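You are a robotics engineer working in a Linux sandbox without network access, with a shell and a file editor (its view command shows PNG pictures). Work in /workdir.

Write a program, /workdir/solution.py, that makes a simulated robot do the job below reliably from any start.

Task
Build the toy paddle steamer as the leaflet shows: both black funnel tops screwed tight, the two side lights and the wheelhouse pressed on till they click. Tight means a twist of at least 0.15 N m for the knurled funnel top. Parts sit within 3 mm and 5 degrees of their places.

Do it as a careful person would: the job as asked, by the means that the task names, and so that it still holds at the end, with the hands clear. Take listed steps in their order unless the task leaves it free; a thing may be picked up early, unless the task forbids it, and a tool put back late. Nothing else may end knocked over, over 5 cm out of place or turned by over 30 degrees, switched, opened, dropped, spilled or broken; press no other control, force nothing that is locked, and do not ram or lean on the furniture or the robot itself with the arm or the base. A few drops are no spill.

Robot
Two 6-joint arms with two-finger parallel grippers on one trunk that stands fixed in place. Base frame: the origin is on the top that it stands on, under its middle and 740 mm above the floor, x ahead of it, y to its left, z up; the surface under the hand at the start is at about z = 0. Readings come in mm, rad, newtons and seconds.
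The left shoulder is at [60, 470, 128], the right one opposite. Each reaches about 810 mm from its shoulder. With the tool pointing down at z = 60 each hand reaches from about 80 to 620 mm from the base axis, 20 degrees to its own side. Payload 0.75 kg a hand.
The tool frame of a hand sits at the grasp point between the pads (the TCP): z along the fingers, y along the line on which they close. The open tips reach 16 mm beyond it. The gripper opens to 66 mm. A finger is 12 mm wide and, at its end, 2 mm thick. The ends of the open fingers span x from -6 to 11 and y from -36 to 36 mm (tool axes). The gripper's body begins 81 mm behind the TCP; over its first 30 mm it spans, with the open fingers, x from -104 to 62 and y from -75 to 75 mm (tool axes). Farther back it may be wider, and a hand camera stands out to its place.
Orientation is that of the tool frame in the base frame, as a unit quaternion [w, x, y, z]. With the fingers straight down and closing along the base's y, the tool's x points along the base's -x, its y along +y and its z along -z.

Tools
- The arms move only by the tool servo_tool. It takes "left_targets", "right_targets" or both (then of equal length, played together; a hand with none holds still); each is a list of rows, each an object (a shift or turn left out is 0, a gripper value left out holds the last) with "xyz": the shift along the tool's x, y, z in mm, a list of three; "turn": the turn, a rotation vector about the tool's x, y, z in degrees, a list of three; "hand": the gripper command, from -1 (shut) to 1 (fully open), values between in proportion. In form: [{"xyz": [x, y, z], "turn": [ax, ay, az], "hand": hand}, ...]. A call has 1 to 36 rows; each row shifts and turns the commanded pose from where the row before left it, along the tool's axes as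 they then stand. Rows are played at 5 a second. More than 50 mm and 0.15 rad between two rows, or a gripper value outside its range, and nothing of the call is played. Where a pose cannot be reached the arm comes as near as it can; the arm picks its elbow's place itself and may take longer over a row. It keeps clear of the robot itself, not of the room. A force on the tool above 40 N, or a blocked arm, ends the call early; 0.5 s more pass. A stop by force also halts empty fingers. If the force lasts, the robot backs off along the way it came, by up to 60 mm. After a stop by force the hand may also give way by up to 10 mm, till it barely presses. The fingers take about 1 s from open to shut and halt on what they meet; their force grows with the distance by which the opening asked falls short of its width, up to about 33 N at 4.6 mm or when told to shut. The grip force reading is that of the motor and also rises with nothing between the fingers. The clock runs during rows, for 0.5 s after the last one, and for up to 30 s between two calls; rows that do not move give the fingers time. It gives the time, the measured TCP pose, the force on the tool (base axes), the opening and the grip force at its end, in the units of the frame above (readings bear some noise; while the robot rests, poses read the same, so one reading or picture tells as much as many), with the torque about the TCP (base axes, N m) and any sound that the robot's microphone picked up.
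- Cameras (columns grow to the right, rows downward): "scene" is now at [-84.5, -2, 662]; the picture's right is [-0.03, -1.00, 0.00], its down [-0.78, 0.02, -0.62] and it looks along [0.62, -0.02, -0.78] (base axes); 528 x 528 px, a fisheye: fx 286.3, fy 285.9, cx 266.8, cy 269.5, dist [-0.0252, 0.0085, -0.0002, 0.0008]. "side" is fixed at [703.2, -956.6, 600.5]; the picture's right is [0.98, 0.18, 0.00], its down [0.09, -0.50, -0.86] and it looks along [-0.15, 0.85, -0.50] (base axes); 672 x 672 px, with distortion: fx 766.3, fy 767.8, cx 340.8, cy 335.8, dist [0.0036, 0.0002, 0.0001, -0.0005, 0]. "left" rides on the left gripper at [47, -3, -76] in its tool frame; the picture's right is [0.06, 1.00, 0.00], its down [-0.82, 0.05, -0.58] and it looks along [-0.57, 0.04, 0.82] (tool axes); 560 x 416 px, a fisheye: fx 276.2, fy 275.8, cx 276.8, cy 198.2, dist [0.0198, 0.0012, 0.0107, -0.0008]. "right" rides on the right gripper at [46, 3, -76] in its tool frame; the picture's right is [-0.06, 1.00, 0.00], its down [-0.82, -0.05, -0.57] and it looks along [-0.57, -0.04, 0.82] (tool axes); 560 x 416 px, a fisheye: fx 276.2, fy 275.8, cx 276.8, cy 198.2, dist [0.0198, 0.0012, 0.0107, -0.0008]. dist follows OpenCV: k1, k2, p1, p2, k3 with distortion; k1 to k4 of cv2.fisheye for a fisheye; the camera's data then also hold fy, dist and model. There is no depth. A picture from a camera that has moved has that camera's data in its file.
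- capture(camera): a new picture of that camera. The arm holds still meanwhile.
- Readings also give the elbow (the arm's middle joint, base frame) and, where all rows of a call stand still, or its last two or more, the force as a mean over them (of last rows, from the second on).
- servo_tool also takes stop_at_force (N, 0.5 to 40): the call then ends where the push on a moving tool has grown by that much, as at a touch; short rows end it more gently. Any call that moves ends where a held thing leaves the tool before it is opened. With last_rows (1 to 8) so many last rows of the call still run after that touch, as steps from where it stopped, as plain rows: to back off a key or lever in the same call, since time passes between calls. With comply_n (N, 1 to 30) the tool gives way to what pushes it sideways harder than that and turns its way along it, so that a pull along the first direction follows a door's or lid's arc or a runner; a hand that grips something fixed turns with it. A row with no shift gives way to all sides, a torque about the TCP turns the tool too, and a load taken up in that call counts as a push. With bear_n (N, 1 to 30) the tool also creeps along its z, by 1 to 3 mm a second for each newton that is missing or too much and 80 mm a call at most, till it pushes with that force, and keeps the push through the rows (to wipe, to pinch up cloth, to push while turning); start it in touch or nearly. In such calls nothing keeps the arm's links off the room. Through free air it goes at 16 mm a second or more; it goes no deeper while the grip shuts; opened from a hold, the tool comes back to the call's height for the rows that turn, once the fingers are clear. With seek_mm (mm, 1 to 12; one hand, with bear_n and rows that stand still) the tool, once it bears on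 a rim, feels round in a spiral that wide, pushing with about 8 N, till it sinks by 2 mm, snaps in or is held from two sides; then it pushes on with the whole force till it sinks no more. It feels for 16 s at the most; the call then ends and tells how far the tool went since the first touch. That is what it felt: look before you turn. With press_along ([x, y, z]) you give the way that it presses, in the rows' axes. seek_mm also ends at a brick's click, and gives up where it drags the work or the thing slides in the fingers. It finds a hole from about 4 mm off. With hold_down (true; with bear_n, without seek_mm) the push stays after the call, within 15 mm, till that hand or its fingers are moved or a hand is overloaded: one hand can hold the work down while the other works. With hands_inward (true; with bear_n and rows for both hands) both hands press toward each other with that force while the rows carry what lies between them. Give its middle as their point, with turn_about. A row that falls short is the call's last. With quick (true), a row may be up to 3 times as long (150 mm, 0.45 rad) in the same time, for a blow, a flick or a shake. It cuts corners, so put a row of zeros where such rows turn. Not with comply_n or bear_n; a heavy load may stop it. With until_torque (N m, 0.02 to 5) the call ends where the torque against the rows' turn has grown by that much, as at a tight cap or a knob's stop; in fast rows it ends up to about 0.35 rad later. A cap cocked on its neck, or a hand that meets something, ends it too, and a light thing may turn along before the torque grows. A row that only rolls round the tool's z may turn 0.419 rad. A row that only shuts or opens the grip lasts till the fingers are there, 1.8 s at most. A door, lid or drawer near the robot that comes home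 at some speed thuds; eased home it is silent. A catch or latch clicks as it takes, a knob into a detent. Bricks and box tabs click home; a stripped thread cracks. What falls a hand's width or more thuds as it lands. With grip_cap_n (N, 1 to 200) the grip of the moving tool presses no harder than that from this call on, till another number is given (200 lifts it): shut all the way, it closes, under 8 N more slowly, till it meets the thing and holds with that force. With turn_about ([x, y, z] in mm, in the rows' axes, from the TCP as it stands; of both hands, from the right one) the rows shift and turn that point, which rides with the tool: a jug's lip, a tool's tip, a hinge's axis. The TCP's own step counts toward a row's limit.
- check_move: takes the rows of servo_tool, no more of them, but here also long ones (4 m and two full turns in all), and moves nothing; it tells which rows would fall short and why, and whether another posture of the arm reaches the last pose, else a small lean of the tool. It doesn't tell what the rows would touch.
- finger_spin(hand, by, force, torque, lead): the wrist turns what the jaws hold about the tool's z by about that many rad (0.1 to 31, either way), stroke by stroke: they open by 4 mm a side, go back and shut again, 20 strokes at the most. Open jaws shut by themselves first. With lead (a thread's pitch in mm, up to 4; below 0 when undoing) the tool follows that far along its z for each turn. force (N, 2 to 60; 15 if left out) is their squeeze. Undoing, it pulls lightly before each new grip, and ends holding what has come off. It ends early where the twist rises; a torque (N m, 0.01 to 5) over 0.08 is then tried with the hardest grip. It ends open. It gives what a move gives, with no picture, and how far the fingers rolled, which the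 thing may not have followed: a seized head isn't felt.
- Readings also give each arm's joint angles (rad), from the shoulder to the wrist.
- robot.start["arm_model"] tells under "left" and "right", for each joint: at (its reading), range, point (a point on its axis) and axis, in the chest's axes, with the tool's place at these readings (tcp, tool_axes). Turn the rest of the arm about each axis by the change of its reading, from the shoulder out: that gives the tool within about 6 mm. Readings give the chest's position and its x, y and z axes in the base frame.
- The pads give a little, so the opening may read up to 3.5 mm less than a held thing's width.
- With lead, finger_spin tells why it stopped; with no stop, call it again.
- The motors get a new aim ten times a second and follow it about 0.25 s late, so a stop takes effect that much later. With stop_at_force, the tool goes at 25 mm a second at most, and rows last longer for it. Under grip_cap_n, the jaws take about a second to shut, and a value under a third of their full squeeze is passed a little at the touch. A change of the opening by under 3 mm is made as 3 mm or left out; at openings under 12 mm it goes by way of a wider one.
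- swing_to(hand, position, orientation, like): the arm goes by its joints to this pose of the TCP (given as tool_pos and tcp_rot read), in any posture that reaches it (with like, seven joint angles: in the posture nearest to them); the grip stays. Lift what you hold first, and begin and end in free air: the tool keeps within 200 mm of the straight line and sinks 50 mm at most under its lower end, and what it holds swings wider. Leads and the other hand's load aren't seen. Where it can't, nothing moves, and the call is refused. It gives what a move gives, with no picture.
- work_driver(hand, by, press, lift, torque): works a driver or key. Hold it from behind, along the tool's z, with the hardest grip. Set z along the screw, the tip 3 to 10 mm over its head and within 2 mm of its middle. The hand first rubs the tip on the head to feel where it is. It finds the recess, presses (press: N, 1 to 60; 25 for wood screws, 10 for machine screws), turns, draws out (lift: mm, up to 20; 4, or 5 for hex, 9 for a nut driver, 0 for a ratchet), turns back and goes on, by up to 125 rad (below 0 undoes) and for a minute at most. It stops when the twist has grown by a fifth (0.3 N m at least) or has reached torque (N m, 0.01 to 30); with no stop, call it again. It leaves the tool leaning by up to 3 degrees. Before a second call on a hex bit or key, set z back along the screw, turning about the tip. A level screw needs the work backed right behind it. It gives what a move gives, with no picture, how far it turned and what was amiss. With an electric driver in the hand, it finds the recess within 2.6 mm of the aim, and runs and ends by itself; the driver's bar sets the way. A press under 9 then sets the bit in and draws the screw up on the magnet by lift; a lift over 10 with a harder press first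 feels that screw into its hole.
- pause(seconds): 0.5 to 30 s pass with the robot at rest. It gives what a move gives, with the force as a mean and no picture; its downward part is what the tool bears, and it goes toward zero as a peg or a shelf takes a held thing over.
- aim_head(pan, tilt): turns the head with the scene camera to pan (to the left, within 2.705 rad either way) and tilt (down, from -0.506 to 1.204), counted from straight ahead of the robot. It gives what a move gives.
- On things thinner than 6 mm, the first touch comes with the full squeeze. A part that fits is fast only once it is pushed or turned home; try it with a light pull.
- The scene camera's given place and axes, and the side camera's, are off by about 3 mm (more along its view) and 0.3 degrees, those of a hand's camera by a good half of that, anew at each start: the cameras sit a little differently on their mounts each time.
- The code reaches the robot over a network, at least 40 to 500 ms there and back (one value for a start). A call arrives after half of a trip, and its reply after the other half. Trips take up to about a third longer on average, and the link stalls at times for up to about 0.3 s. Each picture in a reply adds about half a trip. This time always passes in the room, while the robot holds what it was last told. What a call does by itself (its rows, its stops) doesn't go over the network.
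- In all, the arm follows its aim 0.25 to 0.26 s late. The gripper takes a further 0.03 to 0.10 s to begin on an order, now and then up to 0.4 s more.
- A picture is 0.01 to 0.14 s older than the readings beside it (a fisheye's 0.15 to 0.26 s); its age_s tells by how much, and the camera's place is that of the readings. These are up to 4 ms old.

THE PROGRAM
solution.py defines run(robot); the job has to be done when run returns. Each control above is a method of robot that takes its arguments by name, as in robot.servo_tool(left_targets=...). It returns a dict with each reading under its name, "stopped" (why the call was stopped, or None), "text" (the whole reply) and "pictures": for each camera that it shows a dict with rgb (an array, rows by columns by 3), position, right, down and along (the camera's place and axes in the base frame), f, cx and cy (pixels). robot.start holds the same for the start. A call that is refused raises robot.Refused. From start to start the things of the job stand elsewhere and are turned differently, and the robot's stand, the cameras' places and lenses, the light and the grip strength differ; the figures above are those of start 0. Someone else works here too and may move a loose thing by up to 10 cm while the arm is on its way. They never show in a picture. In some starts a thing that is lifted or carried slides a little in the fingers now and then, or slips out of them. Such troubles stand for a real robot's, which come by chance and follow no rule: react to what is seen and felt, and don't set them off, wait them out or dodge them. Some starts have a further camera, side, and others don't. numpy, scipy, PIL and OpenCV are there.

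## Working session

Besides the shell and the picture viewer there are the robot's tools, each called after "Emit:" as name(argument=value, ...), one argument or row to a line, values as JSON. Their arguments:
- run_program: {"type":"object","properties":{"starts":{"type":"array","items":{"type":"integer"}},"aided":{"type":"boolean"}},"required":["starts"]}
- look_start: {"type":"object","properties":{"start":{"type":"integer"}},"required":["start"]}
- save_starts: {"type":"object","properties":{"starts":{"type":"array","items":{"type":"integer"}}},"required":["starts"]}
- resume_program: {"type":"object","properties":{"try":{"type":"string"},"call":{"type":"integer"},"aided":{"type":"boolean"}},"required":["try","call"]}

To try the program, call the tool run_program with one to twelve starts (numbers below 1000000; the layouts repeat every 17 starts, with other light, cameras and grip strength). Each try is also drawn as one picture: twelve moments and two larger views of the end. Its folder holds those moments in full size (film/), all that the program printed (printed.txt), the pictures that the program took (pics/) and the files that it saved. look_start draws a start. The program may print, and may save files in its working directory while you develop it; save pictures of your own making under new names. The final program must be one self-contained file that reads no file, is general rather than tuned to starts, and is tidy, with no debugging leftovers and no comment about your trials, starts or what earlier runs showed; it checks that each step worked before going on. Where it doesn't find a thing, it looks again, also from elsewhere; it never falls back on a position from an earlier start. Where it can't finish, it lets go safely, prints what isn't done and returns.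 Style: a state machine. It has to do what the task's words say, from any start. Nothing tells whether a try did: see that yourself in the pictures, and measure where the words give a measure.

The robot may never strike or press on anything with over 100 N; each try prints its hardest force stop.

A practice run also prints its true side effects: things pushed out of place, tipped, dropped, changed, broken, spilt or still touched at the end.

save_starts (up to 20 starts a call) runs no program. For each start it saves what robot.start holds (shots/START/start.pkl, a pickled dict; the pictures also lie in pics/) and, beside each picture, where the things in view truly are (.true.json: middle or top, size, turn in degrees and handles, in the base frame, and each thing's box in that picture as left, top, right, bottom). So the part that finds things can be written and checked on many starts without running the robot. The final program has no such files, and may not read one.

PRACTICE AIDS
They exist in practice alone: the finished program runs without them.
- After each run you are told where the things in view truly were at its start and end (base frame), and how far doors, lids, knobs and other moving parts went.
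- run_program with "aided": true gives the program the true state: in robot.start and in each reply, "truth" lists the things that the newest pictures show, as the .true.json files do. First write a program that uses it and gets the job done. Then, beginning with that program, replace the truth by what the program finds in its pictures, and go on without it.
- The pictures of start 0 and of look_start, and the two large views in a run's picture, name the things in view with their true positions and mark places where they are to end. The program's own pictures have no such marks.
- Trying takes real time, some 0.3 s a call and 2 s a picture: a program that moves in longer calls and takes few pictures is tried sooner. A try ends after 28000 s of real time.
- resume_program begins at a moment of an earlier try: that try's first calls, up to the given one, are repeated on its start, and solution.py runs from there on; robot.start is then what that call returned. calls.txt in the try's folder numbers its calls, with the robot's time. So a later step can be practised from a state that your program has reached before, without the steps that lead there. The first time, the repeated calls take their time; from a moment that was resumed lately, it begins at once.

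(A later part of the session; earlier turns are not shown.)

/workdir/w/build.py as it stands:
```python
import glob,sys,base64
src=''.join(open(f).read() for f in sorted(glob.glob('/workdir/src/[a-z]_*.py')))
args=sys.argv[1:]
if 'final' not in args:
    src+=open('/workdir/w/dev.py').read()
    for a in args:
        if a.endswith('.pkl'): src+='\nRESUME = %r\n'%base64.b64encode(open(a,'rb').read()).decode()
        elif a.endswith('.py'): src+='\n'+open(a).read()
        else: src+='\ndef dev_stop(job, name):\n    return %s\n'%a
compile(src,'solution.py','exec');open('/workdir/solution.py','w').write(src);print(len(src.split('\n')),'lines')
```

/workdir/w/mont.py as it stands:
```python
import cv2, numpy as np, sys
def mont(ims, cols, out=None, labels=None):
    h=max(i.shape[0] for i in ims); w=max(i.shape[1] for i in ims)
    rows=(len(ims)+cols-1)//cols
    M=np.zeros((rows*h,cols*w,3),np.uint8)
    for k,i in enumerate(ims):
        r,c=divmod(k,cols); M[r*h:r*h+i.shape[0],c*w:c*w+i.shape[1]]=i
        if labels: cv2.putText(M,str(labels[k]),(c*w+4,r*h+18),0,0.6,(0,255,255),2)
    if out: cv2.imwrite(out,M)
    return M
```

```bash
cd /workdir; cat w/dev.py; ls runs; ls w; cat w/cmp.py; cat w/m.py; cat w/ed.py
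```

```text
# ======================= development layer =======================
import base64, io, os, pickle, sys, time, traceback, zlib
np.set_printoptions(precision=1, suppress=True, linewidth=220)
DEV = dict(calls=0, t=0.0, log=[], pics=0, states=0)
def dlog(*a):
    with open("dev.txt", "a") as f:
        print("[%d %.0f]" % (DEV["calls"], DEV["t"]), *a, file=f)
def shared_objects():
    out = {}
    for name, kind in THINGS.items():
        out["k" + name] = kind
    for n, step in enumerate(STEPS):
        out["s%d" % n] = step
    return out
class DevPickler(pickle.Pickler):
    def __init__(self, f):
        super().__init__(f); self.ids = {id(v): k for k, v in shared_objects().items()}
    def persistent_id(self, o):
        if isinstance(o, Spy): return "robot"
        return self.ids.get(id(o))
    def reducer_override(self, o):
        if isinstance(o, type) and globals().get(o.__name__) is o and o.__module__ == Job.__module__:
            return (eval, ("__import__('builtins').DEVNS[%r]" % o.__name__,))
        return NotImplemented
class DevUnpickler(pickle.Unpickler):
    def __init__(self, f, robot):
        super().__init__(f); self.robot = robot
    def persistent_load(self, k):
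        return self.robot if k == "robot" else shared_objects()[k]
import builtins
builtins.DEVNS = globals()
def dump_job(job, state):
    f = io.BytesIO(); DevPickler(f).dump((job, state, DEV["calls"], DEV["pics"])); return f.getvalue()
def load_job(data, robot):
    return DevUnpickler(io.BytesIO(data), robot).load()
class Spy:
    def __init__(self, robot):
        self.robot, self.start, self.Refused = robot, robot.start, robot.Refused
    def __getattr__(self, name):
        def call(**k):
            r = getattr(self.robot, name)(**k)
            DEV["calls"] += 1; DEV["t"] = r.get("t", DEV["t"])
            light = {a: b for a, b in r.items() if a != "pictures"}
            if name == "capture":
                light["pictures"] = {c: {a: b for a, b in p.items() if a != "rgb"} for c, p in r["pictures"].items()}
            with open("calls.pkl", "ab") as f: pickle.dump((DEV["calls"], name, k, light), f)
            odd = [l for l in r["text"].split("\n") if any(w in l.lower() for w in ("sound", "reach", "click", "thud", "heard", "short"))]
            if r.get("stopped") or odd or name == "finger_spin": dlog("   !!", name, r.get("stopped"), odd if name != "finger_spin" else r["text"][:260].replace("\n", "|"))
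            return r
        return call
def draw(view, k=2):
    im = cv2.resize((np.clip(view.picture.rgb, 0, 1)[:, :, ::-1] * 255).astype(np.uint8), None, fx=k, fy=k, interpolation=cv2.INTER_CUBIC)
    for th, f in view.fits.items():
        if not f.count: continue
        for p, dd, ww in zip(f.outline.pixels, f.misfit, f.sure):
            cv2.circle(im, tuple(int(round(v * k + (k - 1) / 2)) for v in p), 1, (0, 0, 255) if ww == 0 else (0, 255, 0) if abs(dd) < .8 else (255, 0, 255), -1)
        p = f.outline.pixels.mean(0) * k
        cv2.putText(im, f'{th.name[:9]} {f.score:.2f}', (int(p[0]) + 8, int(p[1])), 0, .45, (0, 255, 255) if f.good else (0, 0, 255), 1, cv2.LINE_AA)
    return im
def brief(view):
    return " ".join(f'{th.name.replace(" ", "")[:7]}:{f.score:.2f}{"" if f.good else "!"}' for th, f in view.fits.items() if f.count)
def wrap_method(cls, name, after, before=None):
    old = getattr(cls, name)
    def new(self, *a, **k):
        pre = before(self, *a, **k) if before else None
        out = old(self, *a, **k)
        after(self, out, pre, *a, **k)
        return out
    new.__name__ = name
    setattr(cls, name, new)
def after_look(job, view, pre, arm):
    DEV["pics"] += 1
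    cv2.imwrite("v%03d.jpg" % DEV["pics"], draw(view), [cv2.IMWRITE_JPEG_QUALITY, 88])
    now = {t.name for t in job.world.known()}
    dlog("  look v%03d" % DEV["pics"], arm.name, brief(view), *(["+%s" % sorted(now - pre)] if now - pre else []), *(["-%s" % sorted(pre - now)] if pre - now else []))
def before_look(job, arm):
    open("w%03d.pkl" % (DEV["pics"] + 1), "wb").write(zlib.compress(dump_job(job, "look"), 1))
    return {t.name for t in job.world.known()}
wrap_method(Job, "look", after_look, before_look)
def off(drive, T):
    return apply(drive.arm.tool.pose(), TIP) - apply(T, TIP)
wrap_method(Drive, "slide", lambda d, o, p, T, *a, **k: dlog("    slide", d.arm.name[0], "by", -p, "off", off(d, T), "ang %.0f" % (1000 * norm(difference(T, d.arm.tool.pose())[3:])), "F", d.force, *([] if k.get("free", True) else ["touch"])), lambda d, T, *a, **k: off(d, T))
wrap_method(Drive, "travel", lambda d, o, p, path, *a, **k: dlog("    travel", d.arm.name[0], len(path), "at", d.arm.tool.pose()[:3, 3].round(), "q", (d.arm.q * 100).round().astype(int), "off", off(d, d.arm.frames(path[-1])[2]), "bias", (d.bias * 1000).round().astype(int)))
wrap_method(Drive, "push", lambda d, o, p, pt, f, *a, **k: dlog("    push", f, "moved", d.arm.tool.pose()[:3, 3] - p, "F", d.force), lambda d, *a, **k: d.arm.tool.pose()[:3, 3])
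wrap_method(Drive, "fingers", lambda d, o, p, w: dlog("    fingers", round(float(w), 1), "->", d.arm.width))
def say_carry(c):
    if c is None: return "None"
    T = c.thing.pose() @ c.grip
    return f"{c.thing.name} {c.arm.name} cost {c.cost:.1f} lean {np.degrees(np.arccos(-T[2, 2])):.0f} griptilt {np.degrees(np.arccos(np.clip(-c.grip[2, 2], -1, 1))):.0f} w {c.width} at {T[:3, 3].round()} stop {None if c.stop is None else (c.stop[:3, 3].round(), c.stop[:3, 2].round(1))}"
wrap_method(Planner, "carry", lambda s, c, p, step: dlog("  plan", say_carry(c), "%.1fs" % (time.process_time() - p)), lambda *a: time.process_time())
def stations(course):
    return None if course is None else (len(course), [np.r_[T[:2, 3], np.degrees(heading(T[:3, 0]))].round() for T in course[[0, -1]]])
wrap_method(Harbour, "course", lambda s, c, p, steps: dlog("  course", stations(c), "cost now %.1f" % s.costs(s.now[None], steps)[0], "%.1fs" % (time.process_time() - p)), lambda *a: time.process_time())
wrap_method(Harbour, "towing", lambda s, c, p, *a: dlog("  towing", say_carry(c[0]), stations(c[1])))
wrap_method(View, "reconsider", lambda s, c, p, th: c and dlog("  FLIPPED", th.name))
def seat_errors(job):
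    out = []
    for step in STEPS:
        th = job.world.things[step.part]
        if th.rides_on(job.world.hull):
            seat = job.world.seat(step)
            out.append((step.part, job.world.hull.pose()[:3, :3].T @ (th.pose()[:3, 3] - seat[:3, 3]), round(float(np.degrees(between(th.pose()[:3, 2], seat[:3, 2]))), 1)))
    return out
def dev_run(job, state):
    began = time.time()
    while state:
        name = state.__name__
        DEV["states"] += 1
        open("s%04d_%s.pkl" % (DEV["calls"], name), "wb").write(zlib.compress(dump_job(job, name), 1))
        dlog(name.upper(), job.todo[0].part if job.todo else "", "try", job.tries)
        if dev_stop(job, name): break
        try:
            state = state()
        except Setback as e:
            dlog("SETBACK", e); print("setback", DEV["calls"], name, job.todo[0].part if job.todo else "", str(e)[:70])
            state = job.recover
        pass
    dlog("END", seat_errors(job))
    print("t %.0f calls %d pics %d real %.0f left %d" % (DEV["t"], DEV["calls"], DEV["pics"], time.time() - began, len(job.todo)))
def dev_stop(job, name):
    return False
RESUME = None
def run(robot):
    spy = Spy(robot)
    try:
        if RESUME:
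            job, name, DEV["calls"], DEV["pics"] = load_job(zlib.decompress(base64.b64decode(RESUME)), spy)
            for arm in job.world.arms:
                if arm.name + "_width" in robot.start: arm.note(robot.start)
        else:
            job, name = Job(spy), "survey"
        dev_run(job, getattr(job, name))
    except Exception:
        dlog(traceback.format_exc()); print(traceback.format_exc()[-600:])
wrap_method(Drive, "settle", lambda d, o, p, T, tol, point=TIP, *a, **k: dlog("    settled", tol, "in", DEV["calls"] - p, "off", apply(d.arm.tool.pose(), point) - apply(T, point), "ang %.0f" % (1000 * norm(difference(T, d.arm.tool.pose())[3:]))), lambda *a, **k: DEV["calls"])
wrap_method(Job, "lower", lambda j, o, p, rim, end: dlog("  lower from %.1f to %.1f" % (rim, end), o, "h %.1f" % j.height(), "xy", (j.part.pose() - j.world.seat(j.step))[:2, 3]))
wrap_method(View, "hunt", lambda v, o, p, th: dlog("  hunt", th.name, v.saw(th), station(th.pose())))
def say_seat(w, out, pre, step):
    th, seat = w.things[step.part], w.seat(step)
    dlog("  seated", out, w.hull.pose()[:3, :3].T @ (th.pose()[:3, 3] - seat[:3, 3]), round(float(np.degrees(between(th.pose()[:3, 2], seat[:3, 2]))), 1))
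wrap_method(World, "seated", say_seat)
002_start0
003_start0
004_start0
004_start3
004_start6
004_start9
005_start0
005_start6
006_start0
006_start6
007_start0
007_start1
007_start2
007_start3
008_start0
008_start3
009_start0
009_start6
010_start0
010_start3
010_start6
011_start1
011_start2
011_start3
011_start4
011_start5
012_start4
013_start4
ba.py
ba1.pkl
build.py
cmp.py
core.py
dev.py
dry.py
e.py
e2.py
e3.py
e4.py
e5.py
ed.py
exlib.py
f1.txt
f2.txt
fake.py
geo.py
jd.py
kin0.py
m.py
maps.py
mast.py
mock.py
mont.py
par.json
plot.py
rect.py
s1.py
s2.py
s3.py
s4.py
s5.py
s6.py
s7.py
s8.py
s9.py
scene_a.png
shapes.py
side_a.png
side_b.png
side_c.png
t.png
t.py
t0x.png
t1.py
t10.py
t11.py
t12.py
t13.py
t14.py
t15.py
t16.py
t17.py
t18.py
t19.py
t2.png
t2.py
t3.py
t4.py
t5.py
t6.py
t6x.png
t7.py
t8.py
t9.py
tune.py
x1.py
x2.py
from core import *
from maps import truth
import sys
NAMES={'hull':'steamer hull','boiler':'toy boiler','paddle wheel':'paddle wheel','deck':'steamer deck','cabin':'steamer cabin','roof':'cabin roof','aft funnel':'steamer funnel','fore funnel':'steamer funnel','life ring':'life ring','mast':'flag mast','captain':'toy captain','sailor':'toy sailor','aft top':'knurled funnel top','fore top':'knurled funnel top','red light':'red side light','green light':'green side light'}
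def compare(job,s):
    tr=truth(s%17);out=[]
    for n,t in job.world.things.items():
        if not t.found: out.append(n+':MISSING');continue
        if n not in NAMES: continue
        c=apply(t.pose(),t.kind.shape.centre)
        cs=[np.array(x['centre']) for x in tr if x['name']==NAMES[n]]
        if not cs: continue
        d=min((c-x for x in cs),key=norm)
        if norm(d)>6: out.append(f'{n}:{d.round()}')
    return ' '.join(out)
if __name__=='__main__':
    for d in sorted(glob.glob(f'/workdir/runs/{sys.argv[1]}_start*')):
        f=glob.glob(d+'/s*_choose.pkl')
        print(d[-8:], compare(load(sorted(f)[0]),int(d.split('start')[1])) if f else None)
import sys,cv2
sys.path.insert(0,'/workdir/w')
from mont import mont
# usage: m.py cols scale files...
cols=int(sys.argv[1]);k=float(sys.argv[2])
mont([cv2.resize(cv2.imread(f),None,fx=k,fy=k,interpolation=cv2.INTER_AREA) for f in sys.argv[3:]],cols,'/workdir/w/t.png',[f.split('start')[-1][:-4] for f in sys.argv[3:]])
def sub(f,a,b,n=1):
    f='/workdir/src/'+f
    s=open(f).read(); assert s.count(a)>=1,(f,a); open(f,'w').write(s.replace(a,b) if n==0 else s.replace(a,b,n))
def cut(f,a,b,new):
    f='/workdir/src/'+f
    s=open(f).read(); i=s.index(a); j=s.index(b,i) if b else len(s); open(f,'w').write(s[:i]+new+s[j:])
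```

View /workdir/start0/pics/000_scene.png

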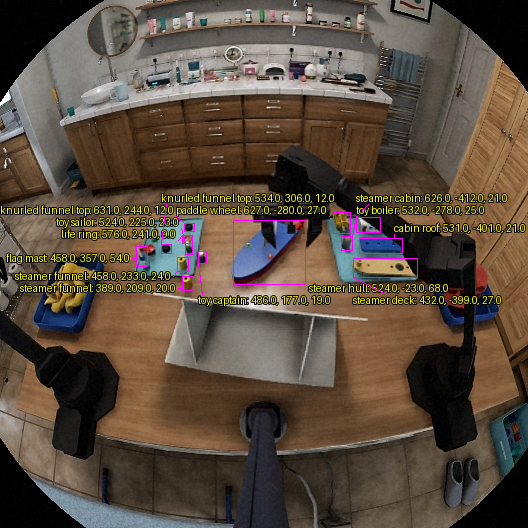

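```bash
cd /workdir/w; python build.py 'name=="choose"'
```

```text
2425 lines
```

Emit:
run_program(
  starts=[6,7,8,9,10,11,12,13,14,15,16,0],
)

```text
start 6: the program ran to its end; ended at 154 s after 86 calls; force stops 0; side effects: none; picture: runs/014_start6/film.png
truly, at the start (base frame, mm): steamer hull middle [492.0, -16.0, 68.0], turned 11.0 degrees; toy boiler middle [552.0, -280.0, 25.0], turned 86.0 degrees; paddle wheel middle [647.0, -288.0, 27.0], turned 86.0 degrees; steamer deck middle [444.0, -343.0, 27.0], turned -99.0 degrees; steamer cabin middle [638.0, -420.0, 21.0], turned 86.0 degrees; cabin roof middle [544.0, -403.0, 21.0], turned 86.0 degrees; steamer funnel middle [370.0, 184.0, 20.0], turned -175.0 degrees; steamer funnel middle [379.0, 254.0, 20.0], turned -125.0 degrees; life ring middle [595.0, 309.0, 9.0], turned -180.0 degrees; flag mast middle [458.0, 357.0, 54.0], turned 90.0 degrees; toy captain middle [500.0, 364.0, 23.0], turned -122.0 degrees; toy sailor middle [590.0, 210.0, 23.0], turned -167.0 degrees; knurled funnel top middle [519.0, 233.0, 12.0], turned 90.0 degrees; knurled funnel top middle [546.0, 174.0, 8.0], turned 29.0 degrees; red side light middle [587.0, 258.0, 12.0], turned -3.0 degrees; green side light middle [665.0, 236.0, 12.0], turned 86.0 degrees
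truly, at the end (base frame, mm): steamer hull middle [492.0, -16.0, 68.0], turned 11.0 degrees; toy boiler middle [552.0, -280.0, 25.0], turned 86.0 degrees; paddle wheel middle [647.0, -288.0, 27.0], turned 86.0 degrees; steamer deck middle [444.0, -343.0, 27.0], turned -99.0 degrees; steamer cabin middle [638.0, -420.0, 21.0], turned 86.0 degrees; cabin roof middle [544.0, -403.0, 21.0], turned 86.0 degrees; steamer funnel middle [370.0, 184.0, 20.0], turned -175.0 degrees; steamer funnel middle [379.0, 254.0, 20.0], turned -125.0 degrees; life ring middle [595.0, 309.0, 9.0], turned -180.0 degrees; flag mast middle [458.0, 357.0, 54.0], turned 90.0 degrees; toy captain middle [500.0, 364.0, 23.0], turned -122.0 degrees; toy sailor middle [590.0, 210.0, 23.0], turned -167.0 degrees; knurled funnel top middle [519.0, 233.0, 12.0], turned 90.0 degrees; knurled funnel top middle [546.0, 174.0, 8.0], turned 29.0 degrees; red side light middle [587.0, 258.0, 12.0], turned -3.0 degrees; green side light middle [665.0, 236.0, 12.0], turned 86.0 degrees
t 154 calls 86 pics 24 real 400 left 16

start 7: the program ran to its end; ended at 80 s after 35 calls; force stops 0; side effects: none; picture: runs/014_start7/film.png
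truly, at the start (base frame, mm): steamer hull middle [485.0, -34.0, 68.0], turned 86.0 degrees; toy boiler middle [537.0, -270.0, 25.0], turned 90.0 degrees; paddle wheel middle [632.0, -272.0, 27.0], turned 90.0 degrees; steamer deck middle [422.0, -356.0, 27.0], turned 68.0 degrees; steamer cabin middle [632.0, -404.0, 21.0], turned 90.0 degrees; cabin roof middle [537.0, -393.0, 21.0], turned 90.0 degrees; steamer funnel middle [453.0, 265.0, 24.0], turned -108.0 degrees; steamer funnel middle [368.0, 191.0, 20.0], turned 159.0 degrees; life ring middle [524.0, 177.0, 5.0], turned -20.0 degrees; flag mast middle [458.0, 357.0, 54.0], turned 90.0 degrees; toy captain middle [667.0, 359.0, 23.0], turned -148.0 degrees; toy sailor middle [585.0, 333.0, 23.0], turned 5.0 degrees; knurled funnel top middle [519.0, 233.0, 12.0], turned 90.0 degrees; knurled funnel top middle [633.0, 243.0, 12.0], turned 86.0 degrees; red side light middle [578.0, 291.0, 12.0], turned 47.0 degrees; green side light middle [524.0, 278.0, 12.0], turned -1.0 degrees
truly, at the end (base frame, mm): steamer hull middle [485.0, -34.0, 68.0], turned 86.0 degrees; toy boiler middle [537.0, -270.0, 25.0], turned 90.0 degrees; paddle wheel middle [632.0, -272.0, 27.0], turned 90.0 degrees; steamer deck middle [422.0, -356.0, 27.0], turned 68.0 degrees; steamer cabin middle [632.0, -404.0, 21.0], turned 90.0 degrees; cabin roof middle [537.0, -393.0, 21.0], turned 90.0 degrees; steamer funnel middle [453.0, 265.0, 24.0], turned -108.0 degrees; steamer funnel middle [368.0, 191.0, 20.0], turned 159.0 degrees; life ring middle [524.0, 177.0, 5.0], turned -20.0 degrees; flag mast middle [458.0, 357.0, 54.0], turned 90.0 degrees; toy captain middle [667.0, 359.0, 23.0], turned -148.0 degrees; toy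 sailor middle [585.0, 333.0, 23.0], turned 5.0 degrees; knurled funnel top middle [519.0, 233.0, 12.0], turned 90.0 degrees; knurled funnel top middle [633.0, 243.0, 12.0], turned 86.0 degrees; red side light middle [578.0, 291.0, 12.0], turned 47.0 degrees; green side light middle [524.0, 278.0, 12.0], turned -1.0 degrees
t 79 calls 35 pics 9 real 213 left 16

start 8: the program ran to its end; ended at 151 s after 62 calls; force stops 0; side effects: none; picture: runs/014_start8/film.png
truly, at the start (base frame, mm): steamer hull middle [509.0, 52.0, 68.0], turned 30.0 degrees; toy boiler middle [549.0, -220.0, 25.0], turned 85.0 degrees; paddle wheel middle [644.0, -231.0, 27.0], turned 85.0 degrees; steamer deck middle [379.0, -287.0, 26.0], turned 17.0 degrees; steamer cabin middle [631.0, -363.0, 21.0], turned 85.0 degrees; cabin roof middle [538.0, -343.0, 21.0], turned 85.0 degrees; steamer funnel middle [445.0, 316.0, 24.0], turned -95.0 degrees; steamer funnel middle [409.0, 212.0, 20.0], turned 30.0 degrees; life ring middle [622.0, 379.0, 9.0], turned -92.0 degrees; flag mast middle [458.0, 407.0, 54.0], turned 90.0 degrees; toy captain middle [603.0, 331.0, 23.0], turned -169.0 degrees; toy sailor middle [581.0, 407.0, 23.0], turned 90.0 degrees; knurled funnel top middle [544.0, 264.0, 12.0], turned 143.0 degrees; knurled funnel top middle [509.0, 330.0, 12.0], turned -120.0 degrees; red side light middle [666.0, 323.0, 12.0], turned 174.0 degrees; green side light middle [557.0, 353.0, 12.0], turned 96.0 degrees
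truly, at the end (base frame, mm): steamer hull middle [509.0, 52.0, 68.0], turned 30.0 degrees; toy boiler middle [549.0, -220.0, 25.0], turned 85.0 degrees; paddle wheel middle [644.0, -231.0, 27.0], turned 85.0 degrees; steamer deck middle [379.0, -287.0, 26.0], turned 17.0 degrees; steamer cabin middle [631.0, -363.0, 21.0], turned 85.0 degrees; cabin roof middle [538.0, -343.0, 21.0], turned 85.0 degrees; steamer funnel middle [445.0, 316.0, 24.0], turned -95.0 degrees; steamer funnel middle [409.0, 212.0, 20.0], turned 30.0 degrees; life ring middle [622.0, 379.0, 9.0], turned -92.0 degrees; flag mast middle [458.0, 407.0, 54.0], turned 90.0 degrees; toy captain middle [603.0, 331.0, 23.0], turned -169.0 degrees; toy sailor middle [581.0, 407.0, 23.0], turned 90.0 degrees; knurled funnel top middle [544.0, 264.0, 12.0], turned 143.0 degrees; knurled funnel top middle [509.0, 330.0, 12.0], turned -120.0 degrees; red side light middle [666.0, 323.0, 12.0], turned 174.0 degrees; green side light middle [557.0, 353.0, 12.0], turned 96.0 degrees
t 150 calls 62 pics 18 real 403 left 16

start 9: the program ran to its end; ended at 104 s after 56 calls; force stops 0; side effects: none; picture: runs/014_start9/film.png
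truly, at the start (base frame, mm): steamer hull middle [493.0, 121.0, 68.0], turned -19.0 degrees; toy boiler middle [543.0, -171.0, 25.0], turned 88.0 degrees; paddle wheel middle [638.0, -176.0, 27.0], turned 88.0 degrees; steamer deck middle [378.0, -290.0, 24.0], turned 99.0 degrees; steamer cabin middle [634.0, -308.0, 21.0], turned 88.0 degrees; cabin roof middle [539.0, -294.0, 21.0], turned 88.0 degrees; steamer funnel middle [396.0, 271.0, 20.0], turned 64.0 degrees; steamer funnel middle [444.0, 418.0, 24.0], turned 113.0 degrees; life ring middle [642.0, 457.0, 9.0], turned 90.0 degrees; flag mast middle [458.0, 457.0, 54.0], turned 90.0 degrees; toy captain middle [581.0, 333.0, 23.0], turned 90.0 degrees; toy sailor middle [601.0, 443.0, 23.0], turned 163.0 degrees; knurled funnel top middle [615.0, 381.0, 12.0], turned 31.0 degrees; knurled funnel top middle [523.0, 353.0, 12.0], turned 159.0 degrees; red side light middle [575.0, 283.0, 8.0], turned -10.0 degrees; green side light middle [657.0, 282.0, 8.0], turned -93.0 degrees
truly, at the end (base frame, mm): steamer hull middle [493.0, 121.0, 68.0], turned -19.0 degrees; toy boiler middle [543.0, -171.0, 25.0], turned 88.0 degrees; paddle wheel middle [638.0, -176.0, 27.0], turned 88.0 degrees; steamer deck middle [378.0, -290.0, 24.0], turned 99.0 degrees; steamer cabin middle [634.0, -308.0, 21.0], turned 88.0 degrees; cabin roof middle [539.0, -294.0, 21.0], turned 88.0 degrees; steamer funnel middle [396.0, 271.0, 20.0], turned 64.0 degrees; steamer funnel middle [444.0, 418.0, 24.0], turned 113.0 degrees; life ring middle [642.0, 457.0, 9.0], turned 90.0 degrees; flag mast middle [458.0, 457.0, 54.0], turned 90.0 degrees; toy captain middle [581.0, 333.0, 23.0], turned 90.0 degrees; toy sailor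 middle [601.0, 443.0, 23.0], turned 163.0 degrees; knurled funnel top middle [615.0, 381.0, 12.0], turned 31.0 degrees; knurled funnel top middle [523.0, 353.0, 12.0], turned 159.0 degrees; red side light middle [575.0, 283.0, 8.0], turned -10.0 degrees; green side light middle [657.0, 282.0, 8.0], turned -93.0 degrees
t 104 calls 56 pics 16 real 246 left 16

start 10: the program ran to its end; ended at 128 s after 58 calls; force stops 0; side effects: none; picture: runs/014_start10/film.png
truly, at the start (base frame, mm): steamer hull middle [526.0, -34.0, 68.0], turned 108.0 degrees; toy boiler middle [531.0, -280.0, 25.0], turned 90.0 degrees; paddle wheel middle [626.0, -282.0, 27.0], turned 90.0 degrees; steamer deck middle [368.0, -380.0, 26.0], turned -46.0 degrees; steamer cabin middle [625.0, -414.0, 21.0], turned 90.0 degrees; cabin roof middle [530.0, -403.0, 21.0], turned 90.0 degrees; steamer funnel middle [378.0, 168.0, 20.0], turned -16.0 degrees; steamer funnel middle [446.0, 315.0, 24.0], turned -40.0 degrees; life ring middle [610.0, 223.0, 9.0], turned 134.0 degrees; flag mast middle [458.0, 357.0, 54.0], turned 90.0 degrees; toy captain middle [547.0, 175.0, 19.0], turned -40.0 degrees; toy sailor middle [504.0, 336.0, 23.0], turned -6.0 degrees; knurled funnel top middle [519.0, 233.0, 12.0], turned 90.0 degrees; knurled funnel top middle [469.0, 250.0, 12.0], turned 62.0 degrees; red side light middle [544.0, 351.0, 12.0], turned 126.0 degrees; green side light middle [519.0, 279.0, 12.0], turned 114.0 degrees
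truly, at the end (base frame, mm): steamer hull middle [526.0, -34.0, 68.0], turned 108.0 degrees; toy boiler middle [531.0, -280.0, 25.0], turned 90.0 degrees; paddle wheel middle [626.0, -282.0, 27.0], turned 90.0 degrees; steamer deck middle [368.0, -380.0, 26.0], turned -46.0 degrees; steamer cabin middle [625.0, -414.0, 21.0], turned 90.0 degrees; cabin roof middle [530.0, -403.0, 21.0], turned 90.0 degrees; steamer funnel middle [378.0, 168.0, 20.0], turned -16.0 degrees; steamer funnel middle [446.0, 315.0, 24.0], turned -40.0 degrees; life ring middle [610.0, 223.0, 9.0], turned 134.0 degrees; flag mast middle [458.0, 357.0, 54.0], turned 90.0 degrees; toy captain middle [547.0, 175.0, 19.0], turned -40.0 degrees; toy sailor middle [504.0, 336.0, 23.0], turned -6.0 degrees; knurled funnel top middle [519.0, 233.0, 12.0], turned 90.0 degrees; knurled funnel top middle [469.0, 250.0, 12.0], turned 62.0 degrees; red side light middle [544.0, 351.0, 12.0], turned 126.0 degrees; green side light middle [519.0, 279.0, 12.0], turned 114.0 degrees
t 128 calls 58 pics 16 real 355 left 16

start 11: the program ran to its end; ended at 105 s after 53 calls; force stops 0; side effects: none; picture: runs/014_start11/film.png
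truly, at the start (base frame, mm): steamer hull middle [567.0, -39.0, 68.0], turned -25.0 degrees; toy boiler middle [545.0, -231.0, 25.0], turned 87.0 degrees; paddle wheel middle [640.0, -239.0, 27.0], turned 87.0 degrees; steamer deck middle [444.0, -307.0, 26.0], turned -91.0 degrees; steamer cabin middle [616.0, -375.0, 21.0], turned 73.0 degrees; cabin roof middle [538.0, -354.0, 21.0], turned 87.0 degrees; steamer funnel middle [439.0, 363.0, 24.0], turned 146.0 degrees; steamer funnel middle [380.0, 269.0, 20.0], turned 89.0 degrees; life ring middle [499.0, 398.0, 9.0], turned -76.0 degrees; flag mast middle [458.0, 407.0, 54.0], turned 90.0 degrees; toy captain middle [461.0, 295.0, 23.0], turned -113.0 degrees; toy sailor middle [610.0, 355.0, 23.0], turned 100.0 degrees; knurled funnel top middle [536.0, 226.0, 8.0], turned -57.0 degrees; knurled funnel top middle [511.0, 291.0, 12.0], turned 28.0 degrees; red side light middle [659.0, 289.0, 12.0], turned -14.0 degrees; green side light middle [629.0, 230.0, 8.0], turned 178.0 degrees
truly, at the end (base frame, mm): steamer hull middle [567.0, -39.0, 68.0], turned -25.0 degrees; toy boiler middle [545.0, -231.0, 25.0], turned 87.0 degrees; paddle wheel middle [640.0, -239.0, 27.0], turned 87.0 degrees; steamer deck middle [444.0, -307.0, 26.0], turned -91.0 degrees; steamer cabin middle [616.0, -375.0, 21.0], turned 73.0 degrees; cabin roof middle [538.0, -354.0, 21.0], turned 87.0 degrees; steamer funnel middle [439.0, 363.0, 24.0], turned 146.0 degrees; steamer funnel middle [380.0, 269.0, 20.0], turned 89.0 degrees; life ring middle [499.0, 398.0, 9.0], turned -76.0 degrees; flag mast middle [458.0, 407.0, 54.0], turned 90.0 degrees; toy captain middle [461.0, 295.0, 23.0], turned -113.0 degrees; toy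 sailor middle [610.0, 355.0, 23.0], turned 100.0 degrees; knurled funnel top middle [536.0, 226.0, 8.0], turned -57.0 degrees; knurled funnel top middle [511.0, 291.0, 12.0], turned 28.0 degrees; red side light middle [659.0, 289.0, 12.0], turned -14.0 degrees; green side light middle [629.0, 230.0, 8.0], turned 178.0 degrees
t 105 calls 53 pics 14 real 288 left 16

start 12: the program ran to its end; ended at 233 s after 111 calls; force stops 0; side effects: none; picture: runs/014_start12/film.png
truly, at the start (base frame, mm): steamer hull middle [550.0, -28.0, 68.0], turned -112.0 degrees; toy boiler middle [540.0, -272.0, 25.0], turned 91.0 degrees; paddle wheel middle [635.0, -272.0, 27.0], turned 91.0 degrees; steamer deck middle [375.0, -358.0, 25.0], turned 148.0 degrees; steamer cabin middle [639.0, -404.0, 21.0], turned 91.0 degrees; cabin roof middle [546.0, -431.0, 20.0], turned -95.0 degrees; steamer funnel middle [324.0, 236.0, 20.0], turned 100.0 degrees; steamer funnel middle [459.0, 168.0, 20.0], turned -1.0 degrees; life ring middle [621.0, 175.0, 5.0], turned -164.0 degrees; flag mast middle [440.0, 361.0, 54.0], turned 90.0 degrees; toy captain middle [569.0, 306.0, 23.0], turned -55.0 degrees; toy sailor middle [520.0, 189.0, 19.0], turned 3.0 degrees; knurled funnel top middle [590.0, 245.0, 12.0], turned 56.0 degrees; knurled funnel top middle [613.0, 361.0, 12.0], turned 168.0 degrees; red side light middle [542.0, 229.0, 12.0], turned 33.0 degrees; green side light middle [624.0, 299.0, 16.0], turned 90.0 degrees
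truly, at the end (base frame, mm): steamer hull middle [550.0, -28.0, 68.0], turned -112.0 degrees; toy boiler middle [540.0, -272.0, 25.0], turned 91.0 degrees; paddle wheel middle [635.0, -272.0, 27.0], turned 91.0 degrees; steamer deck middle [375.0, -358.0, 25.0], turned 148.0 degrees; steamer cabin middle [639.0, -404.0, 21.0], turned 91.0 degrees; cabin roof middle [546.0, -431.0, 20.0], turned -95.0 degrees; steamer funnel middle [324.0, 236.0, 20.0], turned 100.0 degrees; steamer funnel middle [459.0, 168.0, 20.0], turned -1.0 degrees; life ring middle [621.0, 175.0, 5.0], turned -164.0 degrees; flag mast middle [440.0, 361.0, 54.0], turned 90.0 degrees; toy captain middle [569.0, 306.0, 23.0], turned -55.0 degrees; toy sailor middle [520.0, 189.0, 19.0], turned 3.0 degrees; knurled funnel top middle [590.0, 245.0, 12.0], turned 56.0 degrees; knurled funnel top middle [613.0, 361.0, 12.0], turned 168.0 degrees; red side light middle [542.0, 229.0, 12.0], turned 33.0 degrees; green side light middle [624.0, 299.0, 16.0], turned 90.0 degrees
t 232 calls 111 pics 33 real 578 left 16

start 13: the program ran to its end; ended at 77 s after 41 calls; force stops 0; side effects: none; picture: runs/014_start13/film.png
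truly, at the start (base frame, mm): steamer hull middle [469.0, -45.0, 68.0], turned -99.0 degrees; toy boiler middle [546.0, -318.0, 25.0], turned 86.0 degrees; paddle wheel middle [640.0, -326.0, 27.0], turned 86.0 degrees; steamer deck middle [448.0, -399.0, 26.0], turned 86.0 degrees; steamer cabin middle [632.0, -458.0, 21.0], turned 86.0 degrees; cabin roof middle [538.0, -440.0, 21.0], turned 86.0 degrees; steamer funnel middle [453.0, 163.0, 24.0], turned 88.0 degrees; steamer funnel middle [458.0, 245.0, 24.0], turned 90.0 degrees; life ring middle [659.0, 249.0, 9.0], turned -59.0 degrees; flag mast middle [458.0, 307.0, 54.0], turned 90.0 degrees; toy captain middle [586.0, 125.0, 19.0], turned 64.0 degrees; toy sailor middle [620.0, 312.0, 23.0], turned 12.0 degrees; knurled funnel top middle [502.0, 165.0, 12.0], turned 106.0 degrees; knurled funnel top middle [519.0, 245.0, 12.0], turned 90.0 degrees; red side light middle [593.0, 176.0, 12.0], turned -109.0 degrees; green side light middle [588.0, 238.0, 12.0], turned 132.0 degrees
truly, at the end (base frame, mm): steamer hull middle [469.0, -45.0, 68.0], turned -99.0 degrees; toy boiler middle [546.0, -318.0, 25.0], turned 86.0 degrees; paddle wheel middle [640.0, -326.0, 27.0], turned 86.0 degrees; steamer deck middle [448.0, -399.0, 26.0], turned 86.0 degrees; steamer cabin middle [632.0, -458.0, 21.0], turned 86.0 degrees; cabin roof middle [538.0, -440.0, 21.0], turned 86.0 degrees; steamer funnel middle [453.0, 163.0, 24.0], turned 88.0 degrees; steamer funnel middle [458.0, 245.0, 24.0], turned 90.0 degrees; life ring middle [659.0, 249.0, 9.0], turned -59.0 degrees; flag mast middle [458.0, 307.0, 54.0], turned 90.0 degrees; toy captain middle [586.0, 125.0, 19.0], turned 64.0 degrees; toy sailor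 middle [620.0, 312.0, 23.0], turned 12.0 degrees; knurled funnel top middle [502.0, 165.0, 12.0], turned 106.0 degrees; knurled funnel top middle [519.0, 245.0, 12.0], turned 90.0 degrees; red side light middle [593.0, 176.0, 12.0], turned -109.0 degrees; green side light middle [588.0, 238.0, 12.0], turned 132.0 degrees
t 77 calls 41 pics 11 real 211 left 16

start 14: the program ran to its end; ended at 232 s after 101 calls; force stops 0; side effects: none; picture: runs/014_start14/film.png
truly, at the start (base frame, mm): steamer hull middle [503.0, -79.0, 68.0], turned -145.0 degrees; toy boiler middle [537.0, -270.0, 25.0], turned 90.0 degrees; paddle wheel middle [632.0, -272.0, 27.0], turned 90.0 degrees; steamer deck middle [360.0, -345.0, 25.0], turned 171.0 degrees; steamer cabin middle [632.0, -404.0, 21.0], turned 90.0 degrees; cabin roof middle [537.0, -393.0, 21.0], turned 90.0 degrees; steamer funnel middle [432.0, 167.0, 20.0], turned 156.0 degrees; steamer funnel middle [373.0, 207.0, 20.0], turned 176.0 degrees; life ring middle [589.0, 307.0, 9.0], turned -96.0 degrees; flag mast middle [458.0, 357.0, 54.0], turned 90.0 degrees; toy captain middle [598.0, 242.0, 23.0], turned -150.0 degrees; toy sailor middle [505.0, 230.0, 23.0], turned -115.0 degrees; knurled funnel top middle [535.0, 177.0, 8.0], turned 3.0 degrees; knurled funnel top middle [489.0, 290.0, 12.0], turned 157.0 degrees; red side light middle [661.0, 217.0, 12.0], turned 6.0 degrees; green side light middle [661.0, 295.0, 12.0], turned 132.0 degrees
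truly, at the end (base frame, mm): steamer hull middle [503.0, -79.0, 68.0], turned -145.0 degrees; toy boiler middle [537.0, -270.0, 25.0], turned 90.0 degrees; paddle wheel middle [632.0, -272.0, 27.0], turned 90.0 degrees; steamer deck middle [360.0, -345.0, 25.0], turned 171.0 degrees; steamer cabin middle [632.0, -404.0, 21.0], turned 90.0 degrees; cabin roof middle [537.0, -393.0, 21.0], turned 90.0 degrees; steamer funnel middle [432.0, 167.0, 20.0], turned 156.0 degrees; steamer funnel middle [373.0, 207.0, 20.0], turned 176.0 degrees; life ring middle [589.0, 307.0, 9.0], turned -96.0 degrees; flag mast middle [458.0, 357.0, 54.0], turned 90.0 degrees; toy captain middle [598.0, 242.0, 23.0], turned -150.0 degrees; toy sailor middle [505.0, 230.0, 23.0], turned -115.0 degrees; knurled funnel top middle [535.0, 177.0, 8.0], turned 3.0 degrees; knurled funnel top middle [489.0, 290.0, 12.0], turned 157.0 degrees; red side light middle [661.0, 217.0, 12.0], turned 6.0 degrees; green side light middle [661.0, 295.0, 12.0], turned 132.0 degrees
t 232 calls 101 pics 29 real 560 left 16

start 15: the program ran to its end; ended at 96 s after 45 calls; force stops 0; side effects: none; picture: runs/014_start15/film.png
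truly, at the start (base frame, mm): steamer hull middle [499.0, 14.0, 68.0], turned -132.0 degrees; toy boiler middle [543.0, -215.0, 25.0], turned 88.0 degrees; paddle wheel middle [638.0, -221.0, 27.0], turned 88.0 degrees; steamer deck middle [408.0, -323.0, 28.0], turned -66.0 degrees; steamer cabin middle [634.0, -352.0, 21.0], turned 88.0 degrees; cabin roof middle [539.0, -338.0, 21.0], turned 88.0 degrees; steamer funnel middle [403.0, 259.0, 20.0], turned -133.0 degrees; steamer funnel middle [458.0, 345.0, 24.0], turned 90.0 degrees; life ring middle [592.0, 394.0, 9.0], turned 83.0 degrees; flag mast middle [458.0, 407.0, 54.0], turned 90.0 degrees; toy captain middle [517.0, 230.0, 19.0], turned -79.0 degrees; toy sailor middle [608.0, 337.0, 23.0], turned 21.0 degrees; knurled funnel top middle [523.0, 294.0, 12.0], turned 0.0 degrees; knurled funnel top middle [519.0, 345.0, 12.0], turned 90.0 degrees; red side light middle [570.0, 259.0, 12.0], turned -176.0 degrees; green side light middle [653.0, 312.0, 12.0], turned -105.0 degrees
truly, at the end (base frame, mm): steamer hull middle [499.0, 14.0, 68.0], turned -132.0 degrees; toy boiler middle [543.0, -215.0, 25.0], turned 88.0 degrees; paddle wheel middle [638.0, -221.0, 27.0], turned 88.0 degrees; steamer deck middle [408.0, -323.0, 28.0], turned -66.0 degrees; steamer cabin middle [634.0, -352.0, 21.0], turned 88.0 degrees; cabin roof middle [539.0, -338.0, 21.0], turned 88.0 degrees; steamer funnel middle [403.0, 259.0, 20.0], turned -133.0 degrees; steamer funnel middle [458.0, 345.0, 24.0], turned 90.0 degrees; life ring middle [592.0, 394.0, 9.0], turned 83.0 degrees; flag mast middle [458.0, 407.0, 54.0], turned 90.0 degrees; toy captain middle [517.0, 230.0, 19.0], turned -79.0 degrees; toy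 sailor middle [608.0, 337.0, 23.0], turned 21.0 degrees; knurled funnel top middle [523.0, 294.0, 12.0], turned 0.0 degrees; knurled funnel top middle [519.0, 345.0, 12.0], turned 90.0 degrees; red side light middle [570.0, 259.0, 12.0], turned -176.0 degrees; green side light middle [653.0, 312.0, 12.0], turned -105.0 degrees
t 96 calls 45 pics 12 real 241 left 16

start 16: the program ran to its end; ended at 78 s after 36 calls; force stops 0; side effects: none; picture: runs/014_start16/film.png
truly, at the start (base frame, mm): steamer hull middle [562.0, -90.0, 68.0], turned -31.0 degrees; toy boiler middle [551.0, -374.0, 25.0], turned 84.0 degrees; paddle wheel middle [645.0, -385.0, 27.0], turned 84.0 degrees; steamer deck middle [401.0, -353.0, 26.0], turned 93.0 degrees; steamer cabin middle [632.0, -517.0, 21.0], turned 84.0 degrees; cabin roof middle [539.0, -496.0, 21.0], turned 84.0 degrees; steamer funnel middle [458.0, 133.0, 24.0], turned 90.0 degrees; steamer funnel middle [389.0, 118.0, 20.0], turned -147.0 degrees; life ring middle [642.0, 257.0, 9.0], turned 90.0 degrees; flag mast middle [458.0, 257.0, 54.0], turned 90.0 degrees; toy captain middle [494.0, 71.0, 19.0], turned 83.0 degrees; toy sailor middle [583.0, 114.0, 23.0], turned -97.0 degrees; knurled funnel top middle [530.0, 144.0, 12.0], turned 42.0 degrees; knurled funnel top middle [468.0, 191.0, 12.0], turned 165.0 degrees; red side light middle [637.0, 112.0, 12.0], turned 100.0 degrees; green side light middle [614.0, 193.0, 12.0], turned 70.0 degrees
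truly, at the end (base frame, mm): steamer hull middle [562.0, -90.0, 68.0], turned -31.0 degrees; toy boiler middle [551.0, -374.0, 25.0], turned 84.0 degrees; paddle wheel middle [645.0, -385.0, 27.0], turned 84.0 degrees; steamer deck middle [401.0, -353.0, 26.0], turned 93.0 degrees; steamer cabin middle [632.0, -517.0, 21.0], turned 84.0 degrees; cabin roof middle [539.0, -496.0, 21.0], turned 84.0 degrees; steamer funnel middle [458.0, 133.0, 24.0], turned 90.0 degrees; steamer funnel middle [389.0, 118.0, 20.0], turned -147.0 degrees; life ring middle [642.0, 257.0, 9.0], turned 90.0 degrees; flag mast middle [458.0, 257.0, 54.0], turned 90.0 degrees; toy captain middle [494.0, 71.0, 19.0], turned 83.0 degrees; toy sailor middle [583.0, 114.0, 23.0], turned -97.0 degrees; knurled funnel top middle [530.0, 144.0, 12.0], turned 42.0 degrees; knurled funnel top middle [468.0, 191.0, 12.0], turned 165.0 degrees; red side light middle [637.0, 112.0, 12.0], turned 100.0 degrees; green side light middle [614.0, 193.0, 12.0], turned 70.0 degrees
t 78 calls 36 pics 8 real 189 left 16

start 0: the program ran to its end; ended at 123 s after 56 calls; force stops 0; side effects: none; picture: runs/014_start0/film.png
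truly, at the start (base frame, mm): steamer hull middle [524.0, -23.0, 68.0], turned 143.0 degrees; toy boiler middle [532.0, -278.0, 25.0], turned 90.0 degrees; paddle wheel middle [627.0, -280.0, 27.0], turned 90.0 degrees; steamer deck middle [432.0, -399.0, 27.0], turned 85.0 degrees; steamer cabin middle [626.0, -412.0, 21.0], turned 90.0 degrees; cabin roof middle [531.0, -401.0, 21.0], turned 90.0 degrees; steamer funnel middle [458.0, 233.0, 24.0], turned 90.0 degrees; steamer funnel middle [389.0, 209.0, 20.0], turned 140.0 degrees; life ring middle [576.0, 241.0, 9.0], turned 177.0 degrees; flag mast middle [458.0, 357.0, 54.0], turned 90.0 degrees; toy captain middle [486.0, 177.0, 19.0], turned -132.0 degrees; toy sailor middle [524.0, 225.0, 23.0], turned -68.0 degrees; knurled funnel top middle [631.0, 244.0, 12.0], turned 57.0 degrees; knurled funnel top middle [534.0, 306.0, 12.0], turned -166.0 degrees; red side light middle [615.0, 361.0, 12.0], turned 22.0 degrees; green side light middle [581.0, 357.0, 12.0], turned 153.0 degrees
truly, at the end (base frame, mm): steamer hull middle [524.0, -23.0, 68.0], turned 143.0 degrees; toy boiler middle [532.0, -278.0, 25.0], turned 90.0 degrees; paddle wheel middle [627.0, -280.0, 27.0], turned 90.0 degrees; steamer deck middle [432.0, -399.0, 27.0], turned 85.0 degrees; steamer cabin middle [626.0, -412.0, 21.0], turned 90.0 degrees; cabin roof middle [531.0, -401.0, 21.0], turned 90.0 degrees; steamer funnel middle [458.0, 233.0, 24.0], turned 90.0 degrees; steamer funnel middle [389.0, 209.0, 20.0], turned 140.0 degrees; life ring middle [576.0, 241.0, 9.0], turned 177.0 degrees; flag mast middle [458.0, 357.0, 54.0], turned 90.0 degrees; toy captain middle [486.0, 177.0, 19.0], turned -132.0 degrees; toy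 sailor middle [524.0, 225.0, 23.0], turned -68.0 degrees; knurled funnel top middle [631.0, 244.0, 12.0], turned 57.0 degrees; knurled funnel top middle [534.0, 306.0, 12.0], turned -166.0 degrees; red side light middle [615.0, 361.0, 12.0], turned 22.0 degrees; green side light middle [581.0, 357.0, 12.0], turned 153.0 degrees
t 123 calls 56 pics 15 real 305 left 16
```

```bash
cd /workdir/w; export OPENBLAS_NUM_THREADS=1; python cmp.py 014; python cmp.py 011; ls ../runs/014_start6 | head -30; cat maps.py | head -30
```

```text
4_start0 mast:[  0. -10.   0.]
_start10 mast:[-1. -7.  0.]
_start11 hull:[ 7.  3. -1.] boiler:[ 7.  2. -1.] paddle wheel:[ 7.  3. -0.] deck:[ 7.  2. -0.] cabin:[ 8.  3. -0.] roof:[ 8.  2. -1.] red light:[ 7.  3. -0.] aft top:[ 5.  3. -0.] sailor:[ 5.  4. -0.] mast:[ 9. 12.  0.]
_start12 hull:[ 7. -0. -1.] boiler:[ 7.  1. -0.] paddle wheel:[ 8.  1. -0.] deck:[ 7.  2. -1.] roof:[6. 1. 0.] green light:[ 8.  2. -1.] red light:[ 8.  2. -0.] aft funnel:[ 8.  1. -0.] fore funnel:[ 8.  1. -0.] aft top:[ 8.  2. -0.] fore top:[ 8.  1. -0.] sailor:[ 8.  1. -0.] captain:[ 8.  2. -0.] life ring:[ 8.  1. -1.] mast:[17.  6.  0.]
_start13 
_start14 deck:[  8. -23. -12.] mast:[10.  6. -0.]
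_start15 hull:[ 4.  5. -1.] boiler:[ 6.  5. -1.] paddle wheel:[6. 6. 0.] deck:[6. 5. 0.] cabin:[6. 5. 0.] roof:[ 6.  5. -0.] green light:[ 3.  6. -0.] aft funnel:[ 3.  7. -0.] fore funnel:[ 4.  7. -0.] aft top:[3. 7. 0.] fore top:[3. 6. 0.] sailor:[ 3.  7. -0.] captain:[ 3.  7. -0.] life ring:[ 3.  7. -1.]
_start16 mast:[-1. -8.  0.]
4_start6 
4_start7 boiler:[ 9.  3. -1.] paddle wheel:[9. 3. 0.] deck:[9. 1. 1.] cabin:[10.  2. -0.] roof:[9. 2. 0.] mast:[ 2. -8. -0.]
4_start8 hull:[ 4.  4. -1.] red light:[ 6.  5. -0.] aft top:[ 4.  5. -0.] fore top:[5. 4. 0.] sailor:[ 4.  5. -0.] captain:[ 5.  4. -0.] life ring:[ 5.  4. -1.] mast:[ 4. -5.  0.]
4_start9 boiler:[12.  5. -7.] paddle wheel:[6. 2. 0.] cabin:[6. 2. 0.] roof:[6. 1. 0.] mast:[ 2. -7. -0.]
1_start1 boiler:[-3.  5. -1.] green light:[-6.  6. -0.] red light:[-5.  9. -1.] aft funnel:[-5.  5. -0.] fore funnel:[-5.  5. -0.] aft top:[-5.  5. -0.] fore top:[-101.   56.    6.] sailor:[-5.  6. -0.] captain:[-5.  5. -0.] life ring:[-5.  6. -1.] mast:[-5. -4.  0.]
1_start2 mast:[  5. -11.  -0.]
1_start3 mast:[10. -0. 19.]
1_start4 mast:[  1. -10.  -0.]
1_start5 boiler:[ 7.  3. -0.] paddle wheel:[7. 4. 0.] deck:[ 7.  3. -1.] cabin:[ 6.  4. -0.] roof:[ 6.  3. -1.] green light:[ 7.  1. -9.]
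calls.pkl
calls.txt
dev.txt
film
film.png
pics
printed.txt
s0000_survey.pkl
s0086_choose.pkl
solution.py
v001.jpg
v002.jpg
v003.jpg
v004.jpg
v005.jpg
v006.jpg
v007.jpg
v008.jpg
v009.jpg
v010.jpg
v011.jpg
v012.jpg
v013.jpg
v014.jpg
v015.jpg
v016.jpg
v017.jpg
v018.jpg
v019.jpg
v020.jpg
from geo import *; from mont import *; import glob
def truth(s):
    th={}
    for f in glob.glob(f'/workdir/shots/{s}/pics/*.true.json'):
        for t in json.load(open(f))['things']: th[(t['name'],tuple(t['centre']))]=t
    return list(th.values())
if __name__=='__main__':
  ims=[]
  for s in range(17):
    P=start(s)['pictures']['scene']
    xs=np.arange(760,40,-2.);ys=np.arange(600,-660,-2.)
    X,Y=np.meshgrid(xs,ys,indexing='ij');uv=proj(P,np.c_[X.ravel(),Y.ravel(),0*X.ravel()]).reshape(X.shape+(2,)).astype(np.float32)
    im=cv2.remap(P['rgb'][:,:,::-1],uv[...,0],uv[...,1],cv2.INTER_LINEAR)
    px=lambda x,y:(int((600-y)/2),int((760-x)/2))
    for y in (470,-470): cv2.circle(im,px(60,y),275,(255,255,255),1)
    for t in truth(s):
        c=t['centre'];L,W=t['size'][:2];a=np.radians(t['yaw']);u=np.array([np.cos(a),np.sin(a)]);v=np.array([-u[1],u[0]])
        cv2.polylines(im,[np.array([px(*(c[:2]+u*L/2*i+v*W/2*j)) for i,j in((1,1),(1,-1),(-1,-1),(-1,1))])],True,(0,255,0),1)
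    ims.append(im)
  mont(ims[:15],3,'t.png',range(17))
```

```bash
cd /workdir/w; export OPENBLAS_NUM_THREADS=1; (timeout 570 python fake.py 014_start0 014_start6 014_start7 014_start8 014_start9 014_start10 > f1.txt 2>&1 &  timeout 570 python fake.py 014_start11 014_start12 014_start13 014_start14 014_start15 014_start16 > f2.txt 2>&1; wait); cut -c1-600 f1.txt f2.txt
```

```text
014_start0 t 918 looks 112 cpu 67 T boiR2 padR1 s s T greL9 redL10 decR3 cabR1 rooR1 T afuL1 ffuL1 T s s atoR1 T s ftoL1 T wheL1 T s saiR1 capL1 lifL2 masL1 {('life ring', 'insert', 'deck'): np.float64(-0.5), ('life ring', 'release', 'deck'): np.float64(-0.5)}
014_start6 t 768 looks 95 cpu 40 T boiR1 padR2 s s greL1 s redL1 decR3 cabR2 rooR1 T afuL0 ffuL1 T atoL1 ftoL1 wheL1 saiL1 capL2 lifL1 masL1 
014_start7 t 737 looks 93 cpu 48 T boiR1 padR2 s greL10 redL9 decR2 s cabR1 rooR1 afuL1 T ffuL0 atoL1 s ftoL1 T wheL1 T saiL2 capL2 lifL2 masL1 
014_start8 t 817 looks 103 cpu 53 T boiR1 padR2 s s greL1 s s s redL2 decR5 cabR2 rooR1 T afuL1 T ffuL0 atoL1 ftoL1 wheL1 saiL2 capL1 lifL2 masL1 {('fore funnel', 'take', 'mast'): np.float64(-0.5)}
Not done: green light, red light, deck, cabin, roof, aft funnel, fore funnel, aft top, fore top, wheelhouse, sailor, captain, life ring, mast
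014_start9 t 198 looks 26 cpu 53 T s boiR6 padR2 
014_start10 t 788 looks 100 cpu 47 T boiR1 padR1 s s greL1 s s redL1 decR3 cabR1 rooR1 T afuL1 ffuL1 T atoL1 ftoL1 wheL1 saiL2 capL1 lifL2 masL1 
Not done: green light, red light, deck, cabin, roof, aft funnel, fore funnel, aft top, fore top, wheelhouse, sailor, captain, life ring, mast
014_start11 t 164 looks 22 cpu 43 T boiR1 padR2 
Not done: life ring, mast
014_start12 t 835 looks 102 cpu 57 T T boiR1 padR2 greL2 s s s redL2 decR3 s cabR1 rooR1 T afuL1 T ffuL0 atoL1 ftoL3 wheL1 saiL2 capL1 
Not done: life ring, mast
014_start13 t 955 looks 116 cpu 83 T boiR1 padR1 s greL8 T s redL7 decR3 cabR2 rooR1 T afuL2 ffuL1 T s s atoR1 T s s ftoR1 T wheL2 T s saiR3 capL1 
Not done: red light, deck, cabin, roof, aft funnel, fore funnel, aft top, fore top, wheelhouse, sailor, captain, life ring, mast
014_start14 t 253 looks 34 cpu 51 T boiR1 padR1 s s greL1 
014_start15 t 750 looks 91 cpu 43 T boiR1 padR2 s greL9 s s redL1 decR4 cabR2 rooR1 T afuL1 ffuL1 atoL1 ftoL1 wheL1 saiL2 capL2 lifL1 masL1 
014_start16 t 915 looks 108 cpu 67 T boiR1 padR1 s greL10 redL8 decR4 T T cabR2 rooR1 T afuL3 ffuL2 T s s atoR1 s s ftoR1 T wheL1 T s T saiR3 T capL1 lifL3 masL1 
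```

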